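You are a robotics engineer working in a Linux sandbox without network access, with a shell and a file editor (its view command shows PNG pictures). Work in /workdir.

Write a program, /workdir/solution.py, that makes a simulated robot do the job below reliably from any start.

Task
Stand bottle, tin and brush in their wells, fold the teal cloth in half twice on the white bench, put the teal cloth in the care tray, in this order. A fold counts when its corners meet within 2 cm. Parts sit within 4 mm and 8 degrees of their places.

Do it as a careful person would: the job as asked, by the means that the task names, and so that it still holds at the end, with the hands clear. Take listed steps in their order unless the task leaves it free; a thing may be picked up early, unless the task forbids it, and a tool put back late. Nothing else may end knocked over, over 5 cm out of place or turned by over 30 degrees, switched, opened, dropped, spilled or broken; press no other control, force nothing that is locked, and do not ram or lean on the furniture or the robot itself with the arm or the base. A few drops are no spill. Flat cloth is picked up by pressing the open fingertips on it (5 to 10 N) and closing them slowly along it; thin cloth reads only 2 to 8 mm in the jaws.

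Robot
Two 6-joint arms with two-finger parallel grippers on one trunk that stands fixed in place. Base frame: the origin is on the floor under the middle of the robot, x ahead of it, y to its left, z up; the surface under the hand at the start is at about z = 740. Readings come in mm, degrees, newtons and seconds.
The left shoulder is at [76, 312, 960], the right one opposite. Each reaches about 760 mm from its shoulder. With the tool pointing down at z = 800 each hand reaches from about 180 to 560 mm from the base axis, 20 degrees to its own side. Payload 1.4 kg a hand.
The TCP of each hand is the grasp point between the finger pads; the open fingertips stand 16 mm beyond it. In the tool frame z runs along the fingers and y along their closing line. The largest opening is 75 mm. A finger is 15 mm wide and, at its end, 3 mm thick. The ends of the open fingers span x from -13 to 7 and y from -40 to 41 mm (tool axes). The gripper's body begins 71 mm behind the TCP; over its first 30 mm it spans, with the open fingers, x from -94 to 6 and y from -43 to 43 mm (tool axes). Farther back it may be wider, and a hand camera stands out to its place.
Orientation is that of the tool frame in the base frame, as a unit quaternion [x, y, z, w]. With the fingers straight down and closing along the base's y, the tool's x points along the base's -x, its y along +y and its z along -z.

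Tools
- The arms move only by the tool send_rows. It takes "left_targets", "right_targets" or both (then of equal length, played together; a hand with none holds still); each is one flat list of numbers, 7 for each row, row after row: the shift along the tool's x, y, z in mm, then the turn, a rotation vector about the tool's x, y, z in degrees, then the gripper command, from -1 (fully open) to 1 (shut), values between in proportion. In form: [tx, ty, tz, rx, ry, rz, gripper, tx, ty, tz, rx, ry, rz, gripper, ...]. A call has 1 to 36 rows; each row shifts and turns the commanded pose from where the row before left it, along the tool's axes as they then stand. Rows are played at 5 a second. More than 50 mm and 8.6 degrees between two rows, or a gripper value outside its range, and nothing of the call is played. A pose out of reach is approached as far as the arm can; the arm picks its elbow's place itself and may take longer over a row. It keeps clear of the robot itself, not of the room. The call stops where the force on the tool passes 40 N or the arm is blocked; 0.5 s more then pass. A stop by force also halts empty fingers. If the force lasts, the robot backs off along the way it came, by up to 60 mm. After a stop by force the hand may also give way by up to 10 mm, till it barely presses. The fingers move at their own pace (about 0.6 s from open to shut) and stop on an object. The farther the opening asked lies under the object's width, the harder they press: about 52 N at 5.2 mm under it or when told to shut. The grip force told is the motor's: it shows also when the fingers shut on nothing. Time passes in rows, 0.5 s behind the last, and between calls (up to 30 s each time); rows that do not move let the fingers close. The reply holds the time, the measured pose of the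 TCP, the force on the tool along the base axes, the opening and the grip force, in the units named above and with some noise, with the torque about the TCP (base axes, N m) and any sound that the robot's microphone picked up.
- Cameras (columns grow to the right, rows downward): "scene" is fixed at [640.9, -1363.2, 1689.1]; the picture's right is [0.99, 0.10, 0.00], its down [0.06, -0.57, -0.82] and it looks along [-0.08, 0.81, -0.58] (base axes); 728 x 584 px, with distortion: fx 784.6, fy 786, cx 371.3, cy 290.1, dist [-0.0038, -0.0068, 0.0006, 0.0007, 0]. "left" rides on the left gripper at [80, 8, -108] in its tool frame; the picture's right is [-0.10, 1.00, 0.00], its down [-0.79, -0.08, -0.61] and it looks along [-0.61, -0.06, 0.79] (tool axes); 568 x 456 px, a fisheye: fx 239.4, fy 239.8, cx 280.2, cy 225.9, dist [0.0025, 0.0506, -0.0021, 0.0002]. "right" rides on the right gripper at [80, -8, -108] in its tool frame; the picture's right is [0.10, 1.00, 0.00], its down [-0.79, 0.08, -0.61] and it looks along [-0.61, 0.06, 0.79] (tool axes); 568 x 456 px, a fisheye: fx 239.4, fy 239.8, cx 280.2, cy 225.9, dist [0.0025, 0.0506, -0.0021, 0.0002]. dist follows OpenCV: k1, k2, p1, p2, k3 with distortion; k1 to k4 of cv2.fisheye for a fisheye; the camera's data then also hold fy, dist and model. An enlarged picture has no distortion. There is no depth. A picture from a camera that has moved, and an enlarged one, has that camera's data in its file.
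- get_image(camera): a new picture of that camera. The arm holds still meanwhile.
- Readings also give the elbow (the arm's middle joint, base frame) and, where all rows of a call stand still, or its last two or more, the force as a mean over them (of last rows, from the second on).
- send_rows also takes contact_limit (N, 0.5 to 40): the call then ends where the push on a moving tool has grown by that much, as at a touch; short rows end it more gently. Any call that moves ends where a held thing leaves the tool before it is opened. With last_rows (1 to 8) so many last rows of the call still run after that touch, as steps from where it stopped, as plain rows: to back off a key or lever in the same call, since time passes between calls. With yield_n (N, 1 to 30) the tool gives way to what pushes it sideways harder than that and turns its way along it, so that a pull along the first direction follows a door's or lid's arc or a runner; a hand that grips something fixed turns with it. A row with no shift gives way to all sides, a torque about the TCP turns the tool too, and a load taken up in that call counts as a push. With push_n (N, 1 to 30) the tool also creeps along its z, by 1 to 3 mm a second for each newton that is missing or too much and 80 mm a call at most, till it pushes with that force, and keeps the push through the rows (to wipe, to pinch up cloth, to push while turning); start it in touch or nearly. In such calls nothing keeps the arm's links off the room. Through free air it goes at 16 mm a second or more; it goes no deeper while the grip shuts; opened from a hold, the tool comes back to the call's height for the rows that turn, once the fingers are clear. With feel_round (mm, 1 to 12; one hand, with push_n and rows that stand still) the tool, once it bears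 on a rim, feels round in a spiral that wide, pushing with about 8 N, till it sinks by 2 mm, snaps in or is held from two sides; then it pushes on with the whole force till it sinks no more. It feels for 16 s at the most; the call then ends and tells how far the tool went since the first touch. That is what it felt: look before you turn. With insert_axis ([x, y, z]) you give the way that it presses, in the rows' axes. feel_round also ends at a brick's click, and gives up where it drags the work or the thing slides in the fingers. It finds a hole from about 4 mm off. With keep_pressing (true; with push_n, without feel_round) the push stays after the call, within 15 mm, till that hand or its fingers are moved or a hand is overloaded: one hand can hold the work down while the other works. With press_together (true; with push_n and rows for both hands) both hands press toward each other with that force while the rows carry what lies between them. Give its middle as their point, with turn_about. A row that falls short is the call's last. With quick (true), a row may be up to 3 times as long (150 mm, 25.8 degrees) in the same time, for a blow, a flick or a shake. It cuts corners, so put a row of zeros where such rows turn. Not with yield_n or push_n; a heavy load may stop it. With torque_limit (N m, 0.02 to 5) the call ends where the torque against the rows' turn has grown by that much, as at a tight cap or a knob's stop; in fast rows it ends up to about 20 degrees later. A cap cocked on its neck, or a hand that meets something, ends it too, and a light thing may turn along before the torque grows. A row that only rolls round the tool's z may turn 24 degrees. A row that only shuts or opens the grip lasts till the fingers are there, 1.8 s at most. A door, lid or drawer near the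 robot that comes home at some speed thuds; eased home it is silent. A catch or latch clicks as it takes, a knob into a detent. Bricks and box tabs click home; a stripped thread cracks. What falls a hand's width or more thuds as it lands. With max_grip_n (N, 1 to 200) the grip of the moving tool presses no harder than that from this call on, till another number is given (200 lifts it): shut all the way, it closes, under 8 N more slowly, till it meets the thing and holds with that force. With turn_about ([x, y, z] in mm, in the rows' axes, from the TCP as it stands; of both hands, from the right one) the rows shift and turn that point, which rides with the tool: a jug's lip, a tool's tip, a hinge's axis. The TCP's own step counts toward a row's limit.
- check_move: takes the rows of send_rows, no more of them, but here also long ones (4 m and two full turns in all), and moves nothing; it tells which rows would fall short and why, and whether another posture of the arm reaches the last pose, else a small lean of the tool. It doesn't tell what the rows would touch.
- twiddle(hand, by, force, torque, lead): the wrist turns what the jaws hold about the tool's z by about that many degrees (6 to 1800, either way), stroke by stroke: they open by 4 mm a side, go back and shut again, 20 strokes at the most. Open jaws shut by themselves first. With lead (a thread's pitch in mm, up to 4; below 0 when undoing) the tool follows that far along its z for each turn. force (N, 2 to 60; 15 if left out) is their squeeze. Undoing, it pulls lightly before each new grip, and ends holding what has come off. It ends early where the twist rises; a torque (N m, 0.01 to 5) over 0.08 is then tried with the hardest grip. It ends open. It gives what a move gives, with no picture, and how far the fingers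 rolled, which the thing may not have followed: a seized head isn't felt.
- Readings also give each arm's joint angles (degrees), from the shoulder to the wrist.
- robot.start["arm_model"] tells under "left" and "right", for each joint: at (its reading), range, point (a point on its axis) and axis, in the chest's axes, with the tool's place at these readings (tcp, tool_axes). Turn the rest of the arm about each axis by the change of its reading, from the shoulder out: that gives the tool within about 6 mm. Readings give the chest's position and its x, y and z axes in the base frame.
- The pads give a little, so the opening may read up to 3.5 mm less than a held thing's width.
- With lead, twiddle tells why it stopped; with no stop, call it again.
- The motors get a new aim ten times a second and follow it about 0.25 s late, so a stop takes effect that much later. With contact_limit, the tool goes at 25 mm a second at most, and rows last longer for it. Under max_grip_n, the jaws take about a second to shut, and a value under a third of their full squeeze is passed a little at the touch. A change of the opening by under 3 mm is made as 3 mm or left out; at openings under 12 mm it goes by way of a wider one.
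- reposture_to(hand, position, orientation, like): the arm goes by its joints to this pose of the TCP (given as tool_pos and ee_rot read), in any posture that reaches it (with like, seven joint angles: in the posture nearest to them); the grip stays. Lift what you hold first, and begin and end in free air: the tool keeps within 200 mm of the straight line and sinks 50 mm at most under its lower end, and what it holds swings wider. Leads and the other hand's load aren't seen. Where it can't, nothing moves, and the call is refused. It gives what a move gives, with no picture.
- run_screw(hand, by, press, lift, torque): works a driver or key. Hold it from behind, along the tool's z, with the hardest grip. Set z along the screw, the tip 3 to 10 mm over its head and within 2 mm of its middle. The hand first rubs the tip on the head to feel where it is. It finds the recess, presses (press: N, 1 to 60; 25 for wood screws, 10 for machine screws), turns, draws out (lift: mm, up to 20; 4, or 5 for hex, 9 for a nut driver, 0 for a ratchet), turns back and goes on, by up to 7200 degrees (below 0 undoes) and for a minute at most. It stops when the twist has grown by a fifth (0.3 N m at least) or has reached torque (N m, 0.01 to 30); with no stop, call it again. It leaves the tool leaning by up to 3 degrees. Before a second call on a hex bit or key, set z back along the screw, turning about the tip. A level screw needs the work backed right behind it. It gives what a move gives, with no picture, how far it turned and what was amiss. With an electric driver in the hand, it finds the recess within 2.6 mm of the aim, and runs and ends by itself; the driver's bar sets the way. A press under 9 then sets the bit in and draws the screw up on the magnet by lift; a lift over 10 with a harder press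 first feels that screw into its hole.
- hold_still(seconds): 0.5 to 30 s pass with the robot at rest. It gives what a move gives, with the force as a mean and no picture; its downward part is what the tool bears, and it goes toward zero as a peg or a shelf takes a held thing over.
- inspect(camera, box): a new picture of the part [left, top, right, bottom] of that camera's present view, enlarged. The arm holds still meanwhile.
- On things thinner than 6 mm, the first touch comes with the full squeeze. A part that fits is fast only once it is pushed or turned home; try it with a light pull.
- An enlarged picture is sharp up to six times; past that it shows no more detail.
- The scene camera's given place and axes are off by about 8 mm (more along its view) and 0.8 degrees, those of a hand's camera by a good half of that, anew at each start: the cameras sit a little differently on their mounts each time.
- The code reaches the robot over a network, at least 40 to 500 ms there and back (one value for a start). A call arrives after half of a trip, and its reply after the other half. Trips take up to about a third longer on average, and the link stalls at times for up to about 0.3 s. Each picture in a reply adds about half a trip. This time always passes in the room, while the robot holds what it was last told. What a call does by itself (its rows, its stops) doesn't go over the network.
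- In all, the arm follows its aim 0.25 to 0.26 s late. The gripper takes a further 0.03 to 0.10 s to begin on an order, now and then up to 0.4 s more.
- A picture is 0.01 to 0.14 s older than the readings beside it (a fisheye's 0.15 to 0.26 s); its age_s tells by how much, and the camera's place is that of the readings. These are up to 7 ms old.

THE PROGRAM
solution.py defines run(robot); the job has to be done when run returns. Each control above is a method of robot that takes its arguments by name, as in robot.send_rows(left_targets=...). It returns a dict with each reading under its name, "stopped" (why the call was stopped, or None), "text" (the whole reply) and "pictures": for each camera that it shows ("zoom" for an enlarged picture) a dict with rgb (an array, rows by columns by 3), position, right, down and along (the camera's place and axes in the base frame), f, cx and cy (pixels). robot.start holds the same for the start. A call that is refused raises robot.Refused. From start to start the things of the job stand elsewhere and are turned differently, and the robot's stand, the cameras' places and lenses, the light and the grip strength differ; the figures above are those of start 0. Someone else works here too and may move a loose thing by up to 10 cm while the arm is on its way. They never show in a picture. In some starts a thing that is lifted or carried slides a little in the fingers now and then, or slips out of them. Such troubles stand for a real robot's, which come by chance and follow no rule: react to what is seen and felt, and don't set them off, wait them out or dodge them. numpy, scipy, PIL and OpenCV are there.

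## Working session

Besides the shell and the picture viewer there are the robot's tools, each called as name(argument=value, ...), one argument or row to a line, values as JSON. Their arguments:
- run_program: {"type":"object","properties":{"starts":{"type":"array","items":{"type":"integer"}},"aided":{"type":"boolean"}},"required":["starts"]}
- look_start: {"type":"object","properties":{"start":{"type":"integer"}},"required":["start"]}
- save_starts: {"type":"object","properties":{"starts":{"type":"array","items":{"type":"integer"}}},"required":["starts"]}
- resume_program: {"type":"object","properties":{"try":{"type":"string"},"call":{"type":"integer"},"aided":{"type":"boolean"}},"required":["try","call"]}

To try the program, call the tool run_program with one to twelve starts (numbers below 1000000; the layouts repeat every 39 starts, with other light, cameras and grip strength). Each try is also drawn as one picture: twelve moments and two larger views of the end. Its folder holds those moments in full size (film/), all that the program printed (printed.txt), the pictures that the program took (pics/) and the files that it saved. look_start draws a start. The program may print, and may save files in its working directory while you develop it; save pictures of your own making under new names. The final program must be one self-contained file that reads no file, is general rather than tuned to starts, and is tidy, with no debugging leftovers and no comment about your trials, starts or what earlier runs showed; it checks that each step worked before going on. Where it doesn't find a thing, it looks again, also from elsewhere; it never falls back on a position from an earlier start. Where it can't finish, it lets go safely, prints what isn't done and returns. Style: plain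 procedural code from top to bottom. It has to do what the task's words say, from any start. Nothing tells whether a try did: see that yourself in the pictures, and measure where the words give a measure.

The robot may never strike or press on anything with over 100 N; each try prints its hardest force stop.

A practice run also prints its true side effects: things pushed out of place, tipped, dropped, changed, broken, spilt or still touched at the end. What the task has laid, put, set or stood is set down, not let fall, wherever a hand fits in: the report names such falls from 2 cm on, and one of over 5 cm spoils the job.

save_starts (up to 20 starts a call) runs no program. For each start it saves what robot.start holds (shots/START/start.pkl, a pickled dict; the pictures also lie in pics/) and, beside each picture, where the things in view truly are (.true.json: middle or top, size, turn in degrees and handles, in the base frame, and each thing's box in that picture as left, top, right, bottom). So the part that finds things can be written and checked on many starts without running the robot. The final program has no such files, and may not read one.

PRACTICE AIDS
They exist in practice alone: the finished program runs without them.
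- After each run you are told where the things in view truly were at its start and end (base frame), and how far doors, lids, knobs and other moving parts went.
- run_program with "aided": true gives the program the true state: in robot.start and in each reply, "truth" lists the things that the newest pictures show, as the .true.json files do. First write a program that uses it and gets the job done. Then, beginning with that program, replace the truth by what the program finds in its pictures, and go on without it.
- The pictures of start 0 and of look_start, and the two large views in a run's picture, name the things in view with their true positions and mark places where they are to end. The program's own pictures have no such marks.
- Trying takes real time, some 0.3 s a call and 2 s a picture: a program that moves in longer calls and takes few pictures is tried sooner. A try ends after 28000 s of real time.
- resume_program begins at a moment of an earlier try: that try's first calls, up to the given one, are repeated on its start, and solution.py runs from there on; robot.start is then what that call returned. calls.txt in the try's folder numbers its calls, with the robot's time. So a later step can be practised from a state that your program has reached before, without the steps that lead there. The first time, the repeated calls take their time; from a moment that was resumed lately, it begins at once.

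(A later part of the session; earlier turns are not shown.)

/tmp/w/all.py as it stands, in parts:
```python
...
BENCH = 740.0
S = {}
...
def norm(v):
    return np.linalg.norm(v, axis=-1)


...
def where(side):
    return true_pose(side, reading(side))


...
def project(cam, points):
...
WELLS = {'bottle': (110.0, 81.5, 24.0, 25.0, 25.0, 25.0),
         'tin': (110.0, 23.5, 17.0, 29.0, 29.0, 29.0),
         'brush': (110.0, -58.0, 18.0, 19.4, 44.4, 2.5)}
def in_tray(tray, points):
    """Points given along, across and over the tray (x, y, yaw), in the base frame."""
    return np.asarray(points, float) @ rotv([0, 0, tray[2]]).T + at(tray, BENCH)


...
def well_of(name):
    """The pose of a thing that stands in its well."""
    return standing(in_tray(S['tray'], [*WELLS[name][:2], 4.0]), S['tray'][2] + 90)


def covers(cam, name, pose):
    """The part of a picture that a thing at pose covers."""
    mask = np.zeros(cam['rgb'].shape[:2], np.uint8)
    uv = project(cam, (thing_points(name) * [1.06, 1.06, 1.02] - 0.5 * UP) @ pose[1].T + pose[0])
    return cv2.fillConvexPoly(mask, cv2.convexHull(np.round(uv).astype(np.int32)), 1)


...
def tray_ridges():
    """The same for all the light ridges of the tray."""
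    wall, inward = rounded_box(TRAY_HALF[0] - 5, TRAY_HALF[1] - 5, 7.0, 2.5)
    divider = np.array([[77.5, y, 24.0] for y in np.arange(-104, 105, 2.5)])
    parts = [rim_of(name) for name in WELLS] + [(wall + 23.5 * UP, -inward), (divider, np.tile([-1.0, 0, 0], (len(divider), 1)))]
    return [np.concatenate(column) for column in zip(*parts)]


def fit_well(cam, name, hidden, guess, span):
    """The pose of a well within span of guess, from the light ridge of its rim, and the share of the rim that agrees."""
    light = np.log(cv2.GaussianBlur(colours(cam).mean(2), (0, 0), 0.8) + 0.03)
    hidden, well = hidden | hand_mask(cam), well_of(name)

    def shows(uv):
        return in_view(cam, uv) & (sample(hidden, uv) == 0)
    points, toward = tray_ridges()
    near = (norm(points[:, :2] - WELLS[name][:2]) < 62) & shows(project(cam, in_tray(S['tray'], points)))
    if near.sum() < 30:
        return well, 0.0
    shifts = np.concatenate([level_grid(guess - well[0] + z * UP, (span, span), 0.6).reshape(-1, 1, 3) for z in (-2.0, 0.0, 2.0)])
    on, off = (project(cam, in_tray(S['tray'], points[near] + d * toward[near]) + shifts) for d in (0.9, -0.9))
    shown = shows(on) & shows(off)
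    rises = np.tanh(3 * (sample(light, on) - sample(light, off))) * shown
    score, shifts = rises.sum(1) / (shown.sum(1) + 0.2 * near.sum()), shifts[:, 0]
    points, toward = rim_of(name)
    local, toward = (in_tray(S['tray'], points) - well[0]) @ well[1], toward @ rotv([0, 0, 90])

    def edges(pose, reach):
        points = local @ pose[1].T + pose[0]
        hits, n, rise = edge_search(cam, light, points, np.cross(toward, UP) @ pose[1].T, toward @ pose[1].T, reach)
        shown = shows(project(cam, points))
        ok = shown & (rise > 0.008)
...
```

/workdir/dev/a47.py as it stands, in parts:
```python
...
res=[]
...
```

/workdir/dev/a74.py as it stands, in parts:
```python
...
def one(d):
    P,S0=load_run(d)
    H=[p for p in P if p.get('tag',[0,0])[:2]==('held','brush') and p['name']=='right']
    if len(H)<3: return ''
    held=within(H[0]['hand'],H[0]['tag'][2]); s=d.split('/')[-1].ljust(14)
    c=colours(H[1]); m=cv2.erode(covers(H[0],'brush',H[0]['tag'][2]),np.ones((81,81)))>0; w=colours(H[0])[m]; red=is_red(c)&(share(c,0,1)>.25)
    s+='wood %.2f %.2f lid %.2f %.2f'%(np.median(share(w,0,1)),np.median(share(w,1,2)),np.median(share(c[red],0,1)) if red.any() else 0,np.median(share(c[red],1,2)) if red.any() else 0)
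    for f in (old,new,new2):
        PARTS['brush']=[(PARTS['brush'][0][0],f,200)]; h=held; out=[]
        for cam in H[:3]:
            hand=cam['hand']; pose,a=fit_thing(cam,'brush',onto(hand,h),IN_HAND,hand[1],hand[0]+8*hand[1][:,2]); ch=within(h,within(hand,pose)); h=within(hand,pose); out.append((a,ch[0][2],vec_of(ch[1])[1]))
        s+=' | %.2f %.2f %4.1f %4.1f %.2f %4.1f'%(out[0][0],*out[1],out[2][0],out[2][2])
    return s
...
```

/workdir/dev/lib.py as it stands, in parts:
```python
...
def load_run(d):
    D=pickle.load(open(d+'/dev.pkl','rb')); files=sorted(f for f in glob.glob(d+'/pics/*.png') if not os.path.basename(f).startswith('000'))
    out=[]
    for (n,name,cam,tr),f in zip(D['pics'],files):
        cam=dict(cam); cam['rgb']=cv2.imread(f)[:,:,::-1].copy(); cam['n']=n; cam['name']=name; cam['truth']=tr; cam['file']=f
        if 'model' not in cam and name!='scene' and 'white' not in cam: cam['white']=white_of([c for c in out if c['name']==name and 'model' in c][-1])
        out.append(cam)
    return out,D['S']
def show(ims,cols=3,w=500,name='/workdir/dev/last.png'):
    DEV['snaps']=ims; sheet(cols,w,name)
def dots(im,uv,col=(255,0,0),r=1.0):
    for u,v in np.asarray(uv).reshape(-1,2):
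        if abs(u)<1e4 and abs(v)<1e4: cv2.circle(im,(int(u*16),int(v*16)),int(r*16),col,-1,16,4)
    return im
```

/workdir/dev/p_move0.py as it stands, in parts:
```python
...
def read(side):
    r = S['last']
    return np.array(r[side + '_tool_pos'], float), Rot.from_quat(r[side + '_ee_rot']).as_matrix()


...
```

View /workdir/dev/m.png

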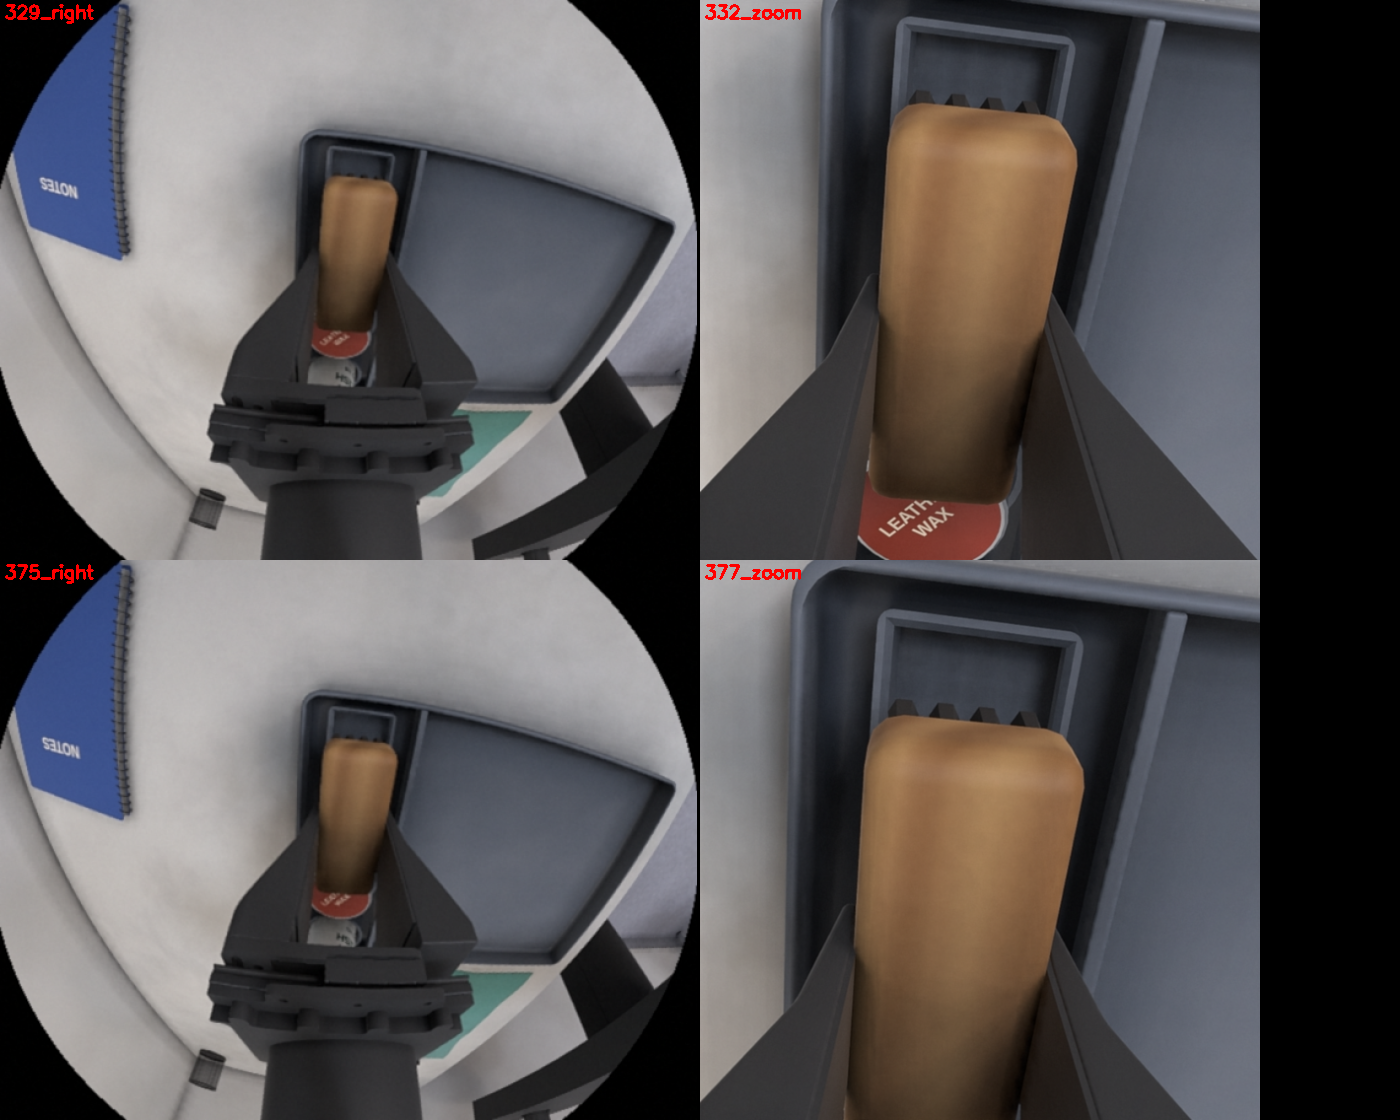

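```bash
cd /workdir && cat dev/lib.py; cat src/y_dev.py; ls dev | tr '\n' ' '; grep -l "fit_well" dev/*.py
```

```text
import glob,os,json
_cwd=os.getcwd(); os.makedirs('/tmp/w',exist_ok=True); _src=''.join(open(f).read() for f in sorted(glob.glob('/workdir/src/[a-y]_*.py'))); os.chdir('/tmp/w'); open('/tmp/w/all.py','w').write(_src); exec(compile(_src,'/tmp/w/all.py','exec')); os.chdir(_cwd)
np.set_printoptions(suppress=True,precision=1,linewidth=200)
def load_run(d):
    D=pickle.load(open(d+'/dev.pkl','rb')); files=sorted(f for f in glob.glob(d+'/pics/*.png') if not os.path.basename(f).startswith('000'))
    out=[]
    for (n,name,cam,tr),f in zip(D['pics'],files):
        cam=dict(cam); cam['rgb']=cv2.imread(f)[:,:,::-1].copy(); cam['n']=n; cam['name']=name; cam['truth']=tr; cam['file']=f
        if 'model' not in cam and name!='scene' and 'white' not in cam: cam['white']=white_of([c for c in out if c['name']==name and 'model' in c][-1])
        out.append(cam)
    return out,D['S']
def show(ims,cols=3,w=500,name='/workdir/dev/last.png'):
    DEV['snaps']=ims; sheet(cols,w,name)
def dots(im,uv,col=(255,0,0),r=1.0):
    for u,v in np.asarray(uv).reshape(-1,2):
        if abs(u)<1e4 and abs(v)<1e4: cv2.circle(im,(int(u*16),int(v*16)),int(r*16),col,-1,16,4)
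    return im


# ---- dev helpers
import time, pickle
DEV = {'log': open('log.txt', 'w'), 'pics': [], 'snaps': [], 't0': time.time()}
np.set_printoptions(suppress=True, precision=1, linewidth=200)


def log(*a):
    print(*a, file=DEV['log'], flush=True)


def say(*a):
    print(*a); log(*a)


def note(reply):
    if 'left_tool_pos' in reply:
        S['last'] = reply
    if 'truth' in reply:
        DEV['truth'] = reply['truth']
    DEV['calls'] = DEV.get('calls', -1) + 1
    return reply


def log_play(paths, options):
    r = S['last']
    for s in paths:
        p, R = reading(s)
        log(f"  #{DEV['calls']} t{r['t']} {s[0]} n{len(paths[s])} p{where(s)[0]} d{p - S['aim'][s][0]} dR{vec_of(R @ S['aim'][s][1].T)} F{force(s)} w{width(s)} g{r[s + '_grasp_force']}", options or '', r['stopped'] or '')
    extra = [l for l in r['text'].split('\n') if not l.startswith(('left_', 'right_', 'chest', 't:', 'right joints', 'left joints', 'stopped'))]
    extra = [l for l in extra if not l.startswith('stops so far')]
    if extra: log('     TEXT', extra)


def log_picture(name, cam):
    DEV['pics'].append((DEV['calls'], name, {k: v for k, v in cam.items() if k != 'rgb'}, {t['name'] + ('_top' if 'top' in t else ''): t for t in DEV.get('truth', [])}))
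    log(f"  #{DEV['calls']} picture {name}", 'zoom' if 'model' not in cam else '')


def log_learn(cam, righted, seen):
    side = cam['side']
    if seen:
        log('  learn', side, 'before', seen[0] - cam['position'], vec_of(seen[1].T @ axes_of(cam)), 'after', seen[0] - righted['position'], vec_of(seen[1].T @ axes_of(righted)), 'tips', len(S['tips'][side]), S['errors'][side])
    else:
        log('  learn', side, 'nothing')


def truth(name, key='centre'):
    for t in DEV.get('truth', []):
        if name in t['name'] and key in t:
            return t


def snap(robot, centre, half):
    DEV['snaps'].append(close_up(robot, 'scene', around(np.array(centre, float), half))['rgb'])


def hand_snap(robot, side):
    DEV['snaps'].append(picture(robot, side)['rgb'])


def tip_snap(robot, side):
    DEV['snaps'].append(picture(robot, side, [184, 130, 384, 290])['rgb'])


def sheet(cols=5, w=340, name='sheet.png'):
    ims = []
    for i in DEV['snaps']:
        k = min(w / i.shape[1], w * .8 / i.shape[0]); im = np.zeros((int(w * .8), w, 3), np.uint8)
        j = cv2.resize(i[:, :, ::-1], (int(i.shape[1] * k), int(i.shape[0] * k)), interpolation=cv2.INTER_AREA)
        im[:j.shape[0], :j.shape[1]] = j[:im.shape[0], :im.shape[1]]; cv2.putText(im, str(len(ims)), (4, 18), 0, .6, (0, 0, 255), 2); ims.append(im)
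    while len(ims) % cols: ims.append(ims[0] * 0)
    if ims: cv2.imwrite(name, np.vstack([np.hstack(ims[i:i + cols]) for i in range(0, len(ims), cols)]))


def true_corners(tag='', out=None):
    t = truth('cloth')
    if not t: return None
    c = np.array(t['own_corners'])
    (out or log)(tag, 'CLOTH', c.astype(int).tolist(), 'top', t['top_z'], 'open', t['lies_open'], 'd03 %.0f d12 %.0f d01 %.0f d23 %.0f d02 %.0f d13 %.0f' % tuple(norm(c[i] - c[j]) for i, j in ((0, 3), (1, 2), (0, 1), (2, 3), (0, 2), (1, 3))))
    return c


def plain_state():
    return {k: v for k, v in S.items() if k not in ('last', 'cloth_view')}


def finish_dev():
    sheet()
    pickle.dump({'pics': DEV['pics'], 'S': plain_state()}, open('dev.pkl', 'wb'))
    log('real time', time.time() - DEV['t0'])


NAMES = {'bottle': 'polish bottle', 'tin': 'wax tin', 'brush': 'upholstery brush'}


def log_fit(kind, name, pose, agree, change=None):
    t = truth(NAMES[name]) if kind != 'well' else None
    mid = pose[0] + pose[1][:, 2] * BLOCKS[name][-1][4] / 2
    DEV['pics'][-1][2]['tag'] = (kind, name, pose)
    log('  FIT', kind, name, np.round(agree, 2).tolist(), 'foot', pose[0], 'tilt', np.degrees(pose[1][:2, 2]), '' if change is None else f'change {change[0]} {vec_of(change[1])}',
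        '' if not t else f"true {t['centre']} tilt {t['tilt']} err {mid - t['centre']}")


def log_cloth(tag, *more):
    t = truth('cloth')
    cams = [m for m in more if isinstance(m, dict) and 'rgb' in m]
    more = [m for m in more if not (isinstance(m, dict) and 'rgb' in m)]
    if cams: DEV['snaps'].append(cams[0]['rgb'])
    if tag == 'measured': more += [S['corners'][:, :2].astype(int).tolist(), side_lengths(S['corners'])]
    log(tag, *more)
    if t:
        c = np.array(t['own_corners'], float)
        if 'T' not in DEV:
            m = S['corners'][:, :2]; a = c[:, :2] - c[:, :2].mean(0); b = m - m.mean(0)
            ang = np.degrees(np.arctan2(np.sum(a[:, 0] * b[:, 1] - a[:, 1] * b[:, 0]), np.sum(a * b)))
            DEV['T'] = (rotv([0, 0, ang]), at(c.mean(0), 0), at(m.mean(0), 0))
        R, a, b = DEV['T']; c = (c - a) @ R.T + b
        log('   TRUE', np.round(c).astype(int).tolist(), 'top', t['top_z'], 'open', t['lies_open'], 'd03 %.0f d12 %.0f d01 %.0f d23 %.0f d02 %.0f d13 %.0f' % tuple(norm(c[i] - c[j]) for i, j in ((0, 3), (1, 2), (0, 1), (2, 3), (0, 2), (1, 3))))


def dev_grips(robot, sides):
    for s in sides:
        DEV['snaps'].append(picture(robot, s, [150, 110, 410, 320])['rgb'])


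def dev_top(robot, side, middle, yaw):
    set_grip(robot, [side], 75)
    carry(robot, {side: [(at(middle, BENCH + 110) - 10 * along(yaw), yaw)]})
    wait(robot, [side])
    cam = picture(robot, side)
    grid = level_grid(np.zeros(3), (130, 130), 0.8)[::-1, ::-1].transpose(1, 0, 2) @ rotv([0, 0, yaw]).T + at(middle, BENCH + 8) - 26 * along(yaw + 90)
    im = sample(cam['rgb'], project(cam, grid)).copy()
    im[::25, ::25] = 255, 0, 0
    DEV['snaps'].append(im)


def dev_rel(robot, tag, centre=None, half=150):
    t = truth('cloth')
    snap(robot, centre if centre is not None else np.array(t['centre'], float), half)
    t = truth('cloth')
    if t:
        c = np.array(t['own_corners'], float)
        say(tag, 'c3', c[3].astype(int).tolist(), str((c[:3] - c[3]).astype(int).tolist()).replace(', ', ','), 'max %.0f' % norm(c[:, None] - c[None]).max())


def resumed(robot):
    import os, re
    n = int(re.search(r'start(\d+)', os.getcwd()).group(1))
    begin(robot)
    S.update(SAVED[n])
    for camera in ('scene', *SIDES): picture(robot, camera)
    DEV['T'] = (np.eye(3), np.zeros(3), np.zeros(3))
    return n


def force(side):
    return np.array(S['last'][side + '_contact_force'], float)
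a1.py a10.py a11.py a12.py a13.py a14.py a15.py a2.py a20.py a21.py a22.py a23.py a24.py a25.py a26.py a27.py a28.py a29.py a3.py a30.py a31.py a32.py a33.py a34.py a35.py a36.py a37.py a38.py a39.py a4.py a40.py a41.py a42.py a43.py a44.py a45.py a46.py a47.py a48.py a49.py a5.py a50.py a51.py a52.py a53.py a54.py a55.py a56.py a57.py a58.py a59.py a6.py a60.py a61.py a62.py a63.py a64.py a65.py a66.py a67.py a68.py a69.py a7.py a70.py a71.py a72.py a73.py a74.py a75.py a76.py a77.py a8.py a9.py cl.sh e1.py e2.py e3.py e4.py e_wells_centre.py ed.py f2.py f3.py f_cloth_034.py f_cloth_v1.py f_cloth_v2.py f_cloth_v3.py final.sh final_v1.py l1.png last.png last.sh layouts.pkl lib.py m.png m1.png m1.py m10.py m11.py m12.py m13.py m14.py m15.py m16.py m17.py m2.png m2.py m20.py m21.py m22.py m23.py m24.py m25.py m26.py m27.py m28.py m3.py m30.py m31.py m32.py m33.py m34.py m35.py m36.py m3h.py m4.py m40.py m41.py m42.py m5.py m6.py m6h.py m7.py m7h.py m8.py m9.py m_common.py mk.sh mont.py p_kin.py p_move0.py poses.pkl poses2.pkl save.py saved.py saved020.py saved2.py st.py summ.py t1.py t2.py t3.py t4.py t5.py t_kin.py unused.py v.py v.sh var.py vis0.py w.sh dev/a10.py
dev/a11.py
dev/e_wells_centre.py
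dev/final_v1.py
```

```bash
cd /workdir && cat > dev/a78.py <<'E'
exec(open('/workdir/dev/lib.py').read())
import sys
d='runs/088_start39'
cams,St=load_run(d); S.update(St)
held=None; ims=[]
for c in cams:
    t=c.get('tag')
    if not t: continue
    if t[0]=='held': held=t[2]
    if t[0]=='well' and t[1]=='brush':
        name='brush'
        hid=covers(c,name,held)
        w,a=fit_well(c,name,hid,well_of(name)[0],9.0)
        print(c['n'],a,w[0]-well_of(name)[0], t[2][0]-well_of(name)[0])
        im=c['rgb'].copy()
        pts,tow=tray_ridges()
        dots(im,project(c,in_tray(S['tray'],pts)+w[0]-well_of(name)[0]),r=1.5)
        dots(im,project(c,in_tray(S['tray'],pts)),(0,255,0),r=1)
        im[hid>0]//=2
        ims.append(im)
show(ims,3,600)
E
python3 dev/a78.py
```

```text
249 0.46296296296296297 [ 0.4 -7.4  4.1] [ 0.4 -7.4  4.1]
292 0.4074074074074074 [ 0.7 -7.8  3.7] [ 0.7 -7.7  3.7]
335 0.92 [ 0.9 -4.3  4.4] [ 0.9 -4.3  4.4]
```

View /workdir/dev/last.png

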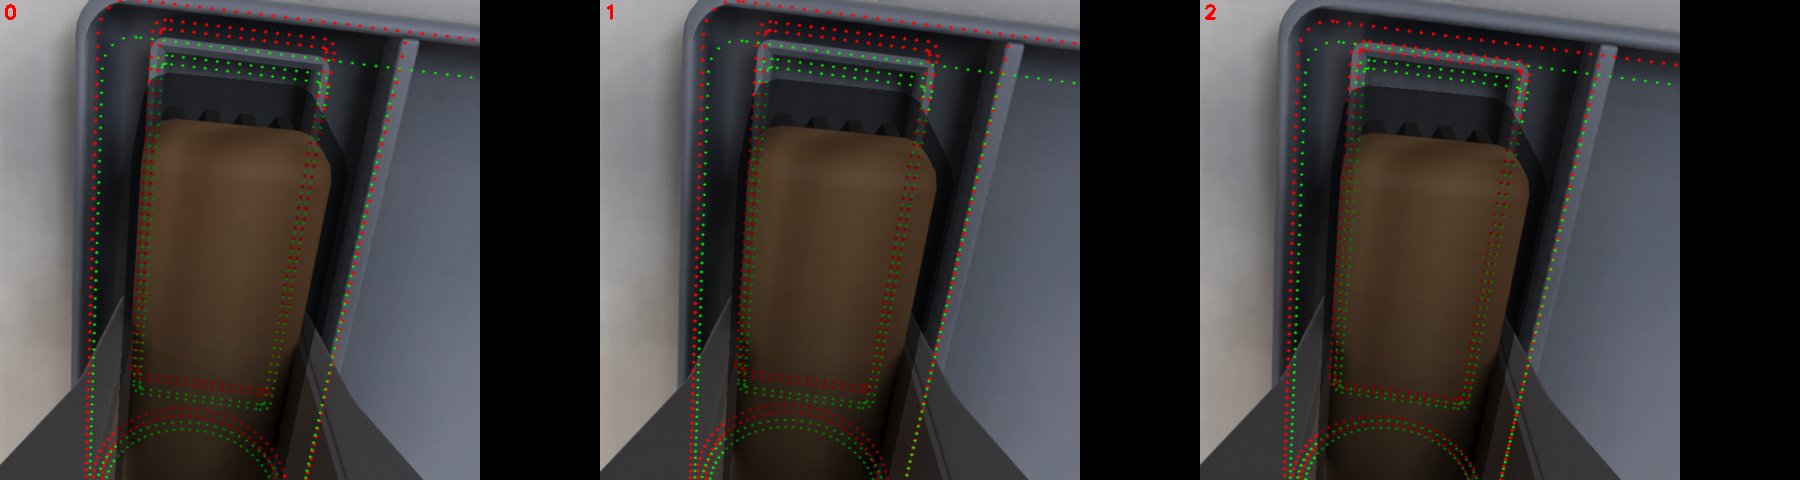

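```bash
cd /workdir && grep -n "WELLS =\|TRAY_HALF =\|BLOCKS =" -A3 src/*.py | cut -c1-220; ls runs/*/dev.pkl | sed 's/runs\///;s/_.*//' | sort | uniq -c | tail -30 | tr '\n' ' '; nproc
```

```text
src/d_survey.py:8:TRAY_HALF = (145.0, 111.0)
src/d_survey.py-9-TRAY_FLOOR = BENCH + 4.0
src/d_survey.py-10-# For each well: its middle along and across the tray, its rim's height over the bench, its outer half sizes and corner radius.
src/d_survey.py:11:WELLS = {'bottle': (110.0, 81.5, 24.0, 25.0, 25.0, 25.0),
src/d_survey.py-12-         'tin': (110.0, 23.5, 17.0, 29.0, 29.0, 29.0),
src/d_survey.py-13-         'brush': (110.0, -58.0, 18.0, 19.4, 44.4, 2.5)}
src/d_survey.py-14-
--
src/e_plan.py:6:BLOCKS = {'bottle': [(20, 20, 20, 0, 92), (12, 12, 12, 92, 114)], 'tin': [(24, 24, 24, 0, 32)], 'brush': [(40, 15.5, 4, 0, 36)]}
src/e_plan.py-7-THICKNESS = {'bottle': 40.0, 'tin': 48.0, 'brush': 31.0}
src/e_plan.py-8-TIP_HEIGHTS = {'bottle': (50.0, 62.0), 'tin': (19.5,), 'brush': (20.0,)}
src/e_plan.py-9-BACK_OFF = {'bottle': 72.0, 'tin': 45.0, 'brush': 45.0}
      1 039      12 040       1 041       1 042       1 043       1 044       1 045       1 046      12 047      12 048      12 049      12 056      12 058      12 062      12 063       1 064       1 065       1 066       1 067       1 068       1 069       1 070       1 071      12 072       1 079       1 080      12 081      12 082       2 084      12 088 2
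```

```bash
cd /workdir && cat > dev/a79.py <<'E'
exec(open('/workdir/dev/lib.py').read())
import sys
out=[]
for d in sorted(glob.glob('runs/0[4-8]*')):
    if not os.path.exists(d+'/dev.pkl'): continue
    try:
        D=pickle.load(open(d+'/dev.pkl','rb'))
        if not any(p[2].get('tag',[0])[0]=='well' for p in D['pics']): continue
        cams,St=load_run(d)
    except Exception as e:
        print(d,e); continue
    held=None
    for c in cams:
        t=c.get('tag')
        if not t: continue
        if t[0]=='held': held=t[2]
        if t[0]=='well' and held is not None:
            c={k:v for k,v in c.items() if k not in('truth',)}
            c['rgb']=None
            out.append((d,c,held,St['tray'],t))
pickle.dump(out,open('/tmp/wells.pkl','wb')); print(len(out), {n:sum(o[4][1]==n for o in out) for n in WELLS})
E
python3 dev/a79.py | tail
```

```text
runs/047_start22 The truth value of an array with more than one element is ambiguous. Use a.any() or a.all()
runs/047_start31 The truth value of an array with more than one element is ambiguous. Use a.any() or a.all()
runs/047_start35 The truth value of an array with more than one element is ambiguous. Use a.any() or a.all()
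runs/047_start48 The truth value of an array with more than one element is ambiguous. Use a.any() or a.all()
runs/047_start61 The truth value of an array with more than one element is ambiguous. Use a.any() or a.all()
runs/047_start70 The truth value of an array with more than one element is ambiguous. Use a.any() or a.all()
runs/047_start74 The truth value of an array with more than one element is ambiguous. Use a.any() or a.all()
runs/047_start87 The truth value of an array with more than one element is ambiguous. Use a.any() or a.all()
runs/047_start9 The truth value of an array with more than one element is ambiguous. Use a.any() or a.all()
324 {'bottle': 73, 'tin': 76, 'brush': 175}
```

```bash
cd /workdir && cat > dev/a80.py <<'E'
exec(open('/workdir/dev/lib.py').read())
import sys, inspect as I
W=pickle.load(open('/tmp/wells.pkl','rb'))
src=I.getsource(fit_well)
new=src.replace("def fit_well(","def fit_well2(").replace(
"    score, shifts = rises.sum(1) / (shown.sum(1) + 0.2 * near.sum()), shifts[:, 0]",
"    weights = np.where(points[near, 2] == WELLS[name][2], 1.0, 0.3)\n    score, shifts = rises @ weights / (shown @ weights + 0.2 * weights.sum()), shifts[:, 0]")
assert new!=src
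exec(new)
part=int(sys.argv[1]); res=[]
for k,(d,c,held,tray,t) in enumerate(W):
    if k%2!=part: continue
    c=dict(c); c['rgb']=cv2.imread(c['file'])[:,:,::-1].copy(); S['tray']=tray; name=t[1]
    hid=covers(c,name,held); g=well_of(name)[0]
    w,a=fit_well(c,name,hid,g,9.0); w2,a2=fit_well2(c,name,hid,g,9.0)
    res.append((name,a,a2))
    if min(a,a2)<0.7 or norm(w[0]-w2[0])>1.2: print(d[5:],c['n'],name,'%.2f %.2f'%(a,a2),w[0]-g,w2[0]-g,flush=True)
for n in WELLS:
    r=np.array([x[1:] for x in res if x[0]==n]); print(n,len(r),r.mean(0).round(3).tolist(),(r<0.6).sum(0))
E
(OMP_NUM_THREADS=1 python3 dev/a80.py 0 > /tmp/o0 & OMP_NUM_THREADS=1 python3 dev/a80.py 1 >/tmp/o1; wait); cat /tmp/o0 /tmp/o1
```

```text
062_start3 233 brush 0.60 0.79 [-1.3 -3.7  0.2] [-1.3 -9.4  0.2]
062_start30 227 brush 0.40 0.40 [-1.3 -2.6  1.7] [-1.3 -2.6  1.7]
062_start33 227 brush 0.52 0.62 [-1.5 -7.1  2.4] [-1.4 -3.2  2.3]
062_start34 240 brush 0.66 0.66 [-4.4 -4.7 -1.9] [-4.4 -4.7 -1.9]
063_start12 272 brush 0.56 0.56 [-0.1 -2.3 -0.8] [-0.1 -2.3 -0.8]
063_start17 251 brush 0.44 0.44 [-2.2 -5.2 -0.3] [-2.2 -5.2 -0.3]
063_start20 259 brush 0.40 0.42 [ 1.7 -6.4  2.2] [ 1.7 -6.3  2.1]
063_start21 279 brush 0.60 0.60 [ 0.7 -5.2  2.1] [ 0.7 -5.2  2.1]
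063_start23 287 brush 0.46 0.58 [-0.7 -0.2  1. ] [-0.3  0.6  1. ]
063_start28 251 brush 0.58 0.46 [-0.1 -9.   3.9] [-0.  -2.2  3.7]
063_start32 254 brush 0.40 0.40 [-1.7 -6.4 -1.1] [-1.8 -2.1 -1.1]
063_start36 262 brush 0.62 0.62 [ 0.3 -3.8 -0.4] [ 0.3 -3.8 -0.4]
063_start38 267 brush 0.66 0.66 [-0.2 -3.   3.3] [-0.2 -3.   3.3]
072_start40 272 brush 0.60 0.60 [ 0.9 -2.   1. ] [ 0.9 -2.   1. ]
072_start41 255 brush 0.36 0.36 [-1.3 -2.2  2.3] [-1.3 -2.2  2.3]
072_start42 262 brush 0.70 0.70 [-0.7 -7.5  0.9] [-0.7 -3.1  0.8]
072_start45 247 brush 0.61 0.48 [-0.3 -9.5  3. ] [-0.3 -5.9  2.6]
072_start46 255 brush 0.46 0.40 [ 2.4 -4.   3.1] [-1.6 -0.7  1.2]
072_start59 255 brush 0.54 0.56 [ 2. -6.  2.] [ 2.  -3.2  2.1]
072_start67 257 brush 0.38 0.42 [-1.8 -5.9  4. ] [-1.9 -3.3  3.8]
081_start1003 251 brush 0.44 0.44 [ 0.6 -8.4  3.6] [ 0.5 -5.1  3.5]
081_start1009 254 brush 0.71 0.78 [-3.9 -8.3 -2.5] [-3.9 -4.6 -2.6]
081_start1033 253 brush 0.54 0.52 [ 0.8 -6.9  1.7] [ 0.9 -3.2  1.7]
081_start1089 107 bottle 0.68 0.68 [-1.  -1.7  1.7] [-1.  -1.7  1.7]
081_start1089 282 brush 0.32 0.40 [-1.2 -4.5  0.3] [-1.4 -2.7  3.4]
081_start1097 257 brush 0.40 0.40 [-0.3 -3.6  2.3] [-0.3 -3.6  2.3]
082_start1003 282 brush 0.37 0.37 [ 5.  -3.1  0.9] [ 5.  -3.1  0.9]
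082_start1044 292 brush 0.54 0.54 [-1.5 -3.7 -0.8] [-1.5 -3.7 -0.9]
082_start1055 251 brush 0.30 0.30 [-2.2 -4.8 -0.6] [-1.9 -2.9  1.8]
082_start1055 261 brush 0.49 0.36 [-2.3 -8.9 -0. ] [-2.5 -1.9  2.1]
082_start1088 253 brush 0.68 0.62 [-3.2 -4.5 -0.2] [-3.1 -7.1 -0.1]
082_start39 258 brush 0.38 0.36 [ 4.4 -3.9  0.1] [ 4.7 -3.7 -1.9]
082_start41 256 brush 0.47 0.42 [-1.5 -8.5  2.5] [-1.8 -1.4  2.5]
082_start44 255 brush 0.52 0.50 [-2.9 -6.1 -2.4] [-2.8 -6.1 -2.1]
082_start44 265 brush 0.56 0.56 [-3.9 -7.5  2.2] [-3.9 -7.5  2.2]
082_start46 264 brush 0.54 0.54 [-2.3 -2.4  0.9] [-2.3 -2.4  0.9]
082_start59 263 brush 0.58 0.68 [ 1.2 -4.5  2.5] [ 1.3 -2.   2.2]
084_start2003 220 brush 0.62 0.62 [ 0.6 -1.6  1.7] [ 0.6 -1.6  1.7]
084_start2003 230 brush 0.68 0.68 [ 1.3 -0.2  2.1] [ 1.3 -0.2  2.1]
084_start2010 223 brush 0.54 0.48 [-1.5 -7.8  0.6] [-1.6 -0.8  1.7]
088_start39 292 brush 0.41 0.96 [ 0.7 -7.8  3.7] [ 0.5 -4.4  4. ]
bottle 29 [0.841, 0.841] [0 0]
tin 46 [0.913, 0.913] [0 0]
brush 87 [0.714, 0.72] [28 26]
062_start2 227 brush 0.46 0.48 [-1.  -4.   1.7] [-0.9 -1.9  1.6]
062_start25 238 brush 0.60 0.78 [1.3 7.5 3.6] [1.3 1.3 3.7]
062_start27 232 brush 0.66 0.66 [ 2.  -2.1  1.9] [ 2.  -2.1  1.9]
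062_start3 228 brush 0.62 0.62 [-1.2 -3.4  0.3] [-1.2 -3.4  0.3]
062_start37 259 brush 0.58 0.58 [ 0.  -0.9  0.2] [ 0.  -0.9  0.2]
062_start4 226 brush 0.60 0.60 [-0.3 -5.7  0.4] [-0.3 -5.7  0.3]
062_start8 229 brush 0.54 0.54 [-1.  -2.   0.7] [-1.  -2.   0.7]
063_start12 267 brush 0.62 0.62 [-0.4 -3.3 -0.7] [-0.4 -3.3 -0.7]
063_start17 103 bottle 0.65 0.65 [-1.5 -4.  -0.7] [-1.5 -4.  -0.6]
063_start38 272 brush 0.61 0.60 [-0.3 -8.4  2.6] [-0.4 -1.1  3.4]
063_start43 299 brush 0.60 0.60 [ -0.7 -10.4   0.5] [-0.6 -6.   0.4]
072_start39 253 brush 0.62 0.62 [ 0.7 -4.9  3.6] [ 0.7 -4.9  3.6]
072_start40 269 brush 0.62 0.62 [ 0.9 -2.6  1. ] [ 0.9 -2.6  1. ]
072_start76 255 brush 0.54 0.54 [ 0.8 -0.6  0.1] [ 0.7 -0.6 -0. ]
081_start1041 256 brush 0.48 0.48 [ 1.6 -1.5  1.7] [ 1.6 -1.4  1.9]
081_start1044 307 brush 0.30 0.00 [-1.5 -5.4  0.6] [-2.4 -4.2  0. ]
081_start1055 263 brush 0.38 0.38 [-1.4 -2.7  2.1] [-1.4 -2.7  2.1]
081_start1086 254 brush 0.44 0.46 [-0.2 -6.5  2.9] [-0.5 -4.3  2.9]
081_start1116 196 tin 0.80 0.81 [ 0.3 -0.3 -0.6] [ 3.5  2.  -4. ]
081_start1116 274 brush 0.62 0.62 [-0.1 -1.2  1. ] [-0.1 -1.2  1. ]
081_start44 257 brush 0.54 0.48 [-2.  -9.6  2.8] [-2.1 -2.2  2.9]
082_start1003 277 brush 0.43 0.35 [ 1.  -8.3  4.3] [ 6.  -4.2 -2. ]
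082_start1044 287 brush 0.52 0.52 [-1.8 -2.5 -0.6] [-1.8 -2.5 -0.6]
082_start1055 256 brush 0.00 0.32 [-0.6 -5.4  2. ] [-2.  -2.4  2. ]
082_start1097 251 brush 0.85 0.93 [-1.3 -1.3 -4.4] [-0.9 -2.6  3.2]
082_start1097 274 brush 0.51 0.92 [-0.2 -5.3  2.5] [ 0.1 -2.3  2.4]
082_start39 253 brush 0.43 0.22 [ 1.2 -8.6  1.8] [ 5.4 -4.2 -1.9]
082_start39 263 brush 0.41 0.44 [ 0.5 -8.1  2.9] [ 1.  -3.5 -2.1]
082_start41 251 brush 0.48 0.42 [-1.1 -8.4  2.4] [-1.3 -1.4  2.5]
082_start41 261 brush 0.48 0.42 [-2.  -8.8  2.7] [-2.2 -1.7  2.5]
082_start42 252 brush 0.50 0.50 [-0.8 -2.9  0.9] [-0.8 -2.9  0.9]
082_start44 248 brush 0.82 0.93 [-3.3 -3.  -1.8] [-3.2 -4.   3.4]
082_start44 260 brush 0.52 0.52 [-3.5 -6.8 -2.1] [-3.7 -7.4  2.1]
082_start46 259 brush 0.62 0.62 [-1.9 -1.6  0.7] [-1.9 -1.6  0.7]
084_start2003 225 brush 0.62 0.62 [ 1.2 -0.7  1.9] [ 1.2 -0.7  1.9]
084_start2010 228 brush 0.64 0.60 [-1.5 -2.9 -0.6] [-1.4 -2.8 -1.2]
088_start39 249 brush 0.46 0.92 [ 0.4 -7.4  4.1] [ 0.7 -4.1  3.8]
bottle 44 [0.841, 0.841] [0 0]
tin 30 [0.922, 0.922] [0 0]
brush 88 [0.75, 0.761] [20 18]
```

```bash
cd /workdir && cat > dev/a80.py <<'E'
exec(open('/workdir/dev/lib.py').read())
import sys, inspect as I
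W=[w for w in pickle.load(open('/tmp/wells.pkl','rb')) if w[2][0][2]>BENCH+28]
src=I.getsource(fit_well)
new=src.replace("def fit_well(","def fit_well2(").replace(
"    score, shifts = rises.sum(1) / (shown.sum(1) + 0.2 * near.sum()), shifts[:, 0]",
"    weights = np.where(points[near, 2] == WELLS[name][2], 1.0, 0.3)\n    score, shifts = rises @ weights / (shown @ weights + 0.2 * weights.sum()), shifts[:, 0]")
assert new!=src
exec(new)
part=int(sys.argv[1]); res=[]
for k,(d,c,held,tray,t) in enumerate(W):
    if k%2!=part: continue
    c=dict(c); c['rgb']=cv2.imread(c['file'])[:,:,::-1].copy(); S['tray']=tray; name=t[1]
    hid=covers(c,name,held); g=well_of(name)[0]
    w,a=fit_well(c,name,hid,g,9.0); w2,a2=fit_well2(c,name,hid,g,9.0)
    res.append((name,a,a2))
    if min(a,a2)<0.8 and name=='brush' or min(a,a2)<.7 or norm(w[0]-w2[0])>1.2: print(d[5:],c['n'],name,'%.2f %.2f'%(a,a2),w[0]-g,w2[0]-g,flush=True)
for n in WELLS:
    r=np.array([x[1:] for x in res if x[0]==n]); print(n,len(r),r.mean(0).round(3).tolist(),(r<0.6).sum(0))
E
(OMP_NUM_THREADS=1 python3 dev/a80.py 0 > /tmp/o0 & OMP_NUM_THREADS=1 python3 dev/a80.py 1 >/tmp/o1; wait); cat /tmp/o0 /tmp/o1
```

```text
063_start17 103 bottle 0.65 0.65 [-1.5 -4.  -0.7] [-1.5 -4.  -0.6]
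081_start1116 196 tin 0.80 0.81 [ 0.3 -0.3 -0.6] [ 3.5  2.  -4. ]
082_start1044 276 brush 0.72 0.76 [-1.3 -4.6  0.1] [-1.4 -4.8 -0.4]
082_start1097 251 brush 0.85 0.93 [-1.3 -1.3 -4.4] [-0.9 -2.6  3.2]
088_start39 292 brush 0.41 0.96 [ 0.7 -7.8  3.7] [ 0.5 -4.4  4. ]
bottle 37 [0.841, 0.841] [0 0]
tin 37 [0.914, 0.914] [0 0]
brush 38 [0.909, 0.926] [1 0]
062_start37 248 brush 0.74 0.74 [ 1.1 -3.3  0.5] [ 1.  -3.3  0.9]
081_start1089 107 bottle 0.68 0.68 [-1.  -1.7  1.7] [-1.  -1.7  1.7]
082_start44 248 brush 0.82 0.93 [-3.3 -3.  -1.8] [-3.2 -4.   3.4]
088_start39 249 brush 0.46 0.92 [ 0.4 -7.4  4.1] [ 0.7 -4.1  3.8]
bottle 36 [0.841, 0.842] [0 0]
tin 39 [0.918, 0.918] [0 0]
brush 37 [0.906, 0.922] [1 0]
```

```bash
cd /workdir && cat dev/a67.py; for d in runs/088_*; do echo $d; grep -E "^short|before release|FIT free brush" $d/log.txt | tail -3 | cut -c1-330; done | sed "s/'name': 'upholstery brush', //; s/'size.*'turn/'turn/" | cut -c1-200
```

```text
exec(open('/workdir/dev/lib.py').read())
import sys
out={n:[] for n in WELLS}
for d in sorted(sum([glob.glob(f'/workdir/runs/{r}_start*') for r in sys.argv[1:]],[])):
    D=pickle.load(open(d+'/dev.pkl','rb')); last={}
    for n,name,cam,tr in D['pics']: last.update(tr)
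    for n in D['S']['seated']:
        t=last[NAMES[n]]; o=np.array(t['centre'])-last['care tray']['centre']-[*WELLS[n][:2],0]
        out[n].append((*o,t['tilt'],wrap(t['yaw']-90,180),int(d.split('start')[1])))
for n,o in out.items():
    o=np.array(o); r=norm(o[:,:2]); print(n,len(o),'mean',o[:,:4].mean(0),'sd',o[:,:4].std(0),'tilt max',o[:,3].max(),'yaw',np.abs(o[:,4]).max())
    print('   worst',[(int(o[k,5]),o[k,:2].tolist()) for k in np.argsort(-r)[:7]])
runs/088_start1003
short 0.4323880205199657 [-0.8 -0.7  0.4]
before release {'centre': [554.0, -434.0, 764.0], 'size': [80.0, 31.0, 36.0], 'yaw': 90.0, 'tilt': 2, 'foot_top_z': [744.0, 784.0]}
  FIT free brush [0.99] foot [ 554.7 -423.   748.8] tilt [0.2 1.3]  true [554.0, -434.0, 762.0] tilt 0 err [ 0.8 11.4  4.8]
runs/088_start1041
short 3.468729181841809 [-0.  -0.5  3.5]
before release {'centre': [504.0, -384.0, 766.0], 'size': [80.0, 31.0, 36.0], 'yaw': -90.0, 'tilt': 1, 'foot_top_z': [747.0, 784.0]}
  FIT free brush [0.94] foot [ 519.2 -383.4  746.3] tilt [ 0.  -0.5]  true [502.0, -385.0, 762.0] tilt 0 err [17.2  1.4  2.3]
runs/088_start1044
short 0.30814801128610725 [-1.2  0.5  0.3]
before release {'centre': [554.0, -335.0, 763.0], 'size': [80.0, 31.0, 36.0], 'yaw': -90.0, 'tilt': 1, 'foot_top_z': [744.0, 781.0]}
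  FIT free brush [1.0] foot [ 553.6 -338.1  744.7] tilt [-0.3 -0. ]  true [554.0, -335.0, 762.0] tilt 0 err [-0.5 -3.1  0.7]
runs/088_start1055
short 2.3990963202156763 [ 0.4 -0.4  2.4]
before release {'centre': [555.0, -333.0, 764.0], 'size': [80.0, 31.0, 36.0], 'yaw': -90.0, 'tilt': 0, 'foot_top_z': [746.0, 782.0]}
  FIT free brush [0.98] foot [ 554.6 -323.3  745.8] tilt [-0.3 -0.6]  true [555.0, -334.0, 762.0] tilt 0 err [-0.5 10.5  1.8]
runs/088_start1097
short 3.93057941790687 [0.1 0.1 3.9]
before release {'centre': [602.0, -433.0, 770.0], 'size': [80.0, 31.0, 36.0], 'yaw': -91.0, 'tilt': 9, 'foot_top_z': [749.0, 791.0]}
  FIT free brush [1.0] foot [ 612.6 -441.1  747.1] tilt [0.7 1.2]  true [603.0, -434.0, 762.0] tilt 0 err [ 9.9 -6.7  3.1]
runs/088_start2003
short 0.6689480933255254 [-0.9  0.2  0.7]
before release {'centre': [504.0, -435.0, 762.0], 'size': [80.0, 31.0, 36.0], 'yaw': -90.0, 'tilt': 1, 'foot_top_z': [744.0, 780.0]}
  FIT free brush [1.0] foot [ 535.8 -458.8  746.9] tilt [ 0.  -0.7]  true [504.0, -435.0, 762.0] tilt 0 err [ 31.8 -24.1   2.9]
runs/088_start2010
short 0.39004416560953814 [-2.6  0.   0.4]
before release {'centre': [602.0, -384.0, 767.0], 'size': [80.0, 31.0, 36.0], 'yaw': -90.0, 'tilt': 5, 'foot_top_z': [747.0, 787.0]}
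  FIT free brush [1.0] foot [ 607.8 -387.2  746.7] tilt [-0.6  0.7]  true [602.0, -385.0, 762.0] tilt 0 err [ 5.6 -1.9  2.7]
runs/088_start39
short 2.8914133254839953 [-0.4 -0.1  2.9]
before release {'centre': [603.0, -382.0, 768.0], 'size': [80.0, 31.0, 36.0], 'yaw': 90.0, 'tilt': 6, 'foot_top_z': [748.0, 788.0]}
  FIT free brush [0.98] foot [ 592.2 -388.9  748.9] tilt [0.2 2.4]  true [604.0, -382.0, 762.0] tilt 0 err [-11.8  -6.2   4.9]
runs/088_start42
short 2.8879130204404646 [0.2 0.3 2.9]
before release {'centre': [555.0, -283.0, 766.0], 'size': [80.0, 31.0, 36.0], 'yaw': -90.0, 'tilt': 1, 'foot_top_z': [747.0, 784.0]}
  FIT free brush [0.98] foot [ 546.  -284.5  746. ] tilt [0.7 0.8]  true [555.0, -283.0, 762.0] tilt 0 err [-8.8 -1.3  2. ]
runs/088_start46
short -0.28626459411214 [-0.2 -0.3 -0.3]
before release {'centre': [603.0, -333.0, 764.0], 'size': [80.0, 31.0, 36.0], 'yaw': 90.0, 'tilt': 7, 'foot_top_z': [744.0, 784.0]}
  FIT free brush [1.0] foot [ 592.5 -330.8  746. ] tilt [0.2 0.6]  true [605.0, -333.0, 762.0] tilt 0 err [-12.5   2.4   2. ]
runs/088_start59
short 2.911071576158406 [-0.   0.1  2.9]
before release {'centre': [604.0, -333.0, 767.0], 'size': [80.0, 31.0, 36.0], 'yaw': 90.0, 'tilt': 4, 'foot_top_z': [747.0, 786.0]}
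  FIT free brush [1.0] foot [ 602.8 -351.5  748.6] tilt [0.1 2.1]  true [607.0, -333.0, 762.0] tilt 0 err [ -4.1 -17.8   4.6]
runs/088_start76
short 2.3464731150315856 [-0.2 -0.1  2.3]
before release {'centre': [555.0, -385.0, 764.0], 'size': [80.0, 31.0, 36.0], 'yaw': -90.0, 'tilt': 0, 'foot_top_z': [746.0, 782.0]}
  FIT free brush [0.96] foot [ 564.3 -386.2  745.5] tilt [ 0.2 -0.9]  true [554.0, -385.0, 762.0] tilt 0 err [10.4 -1.5  1.5]
```

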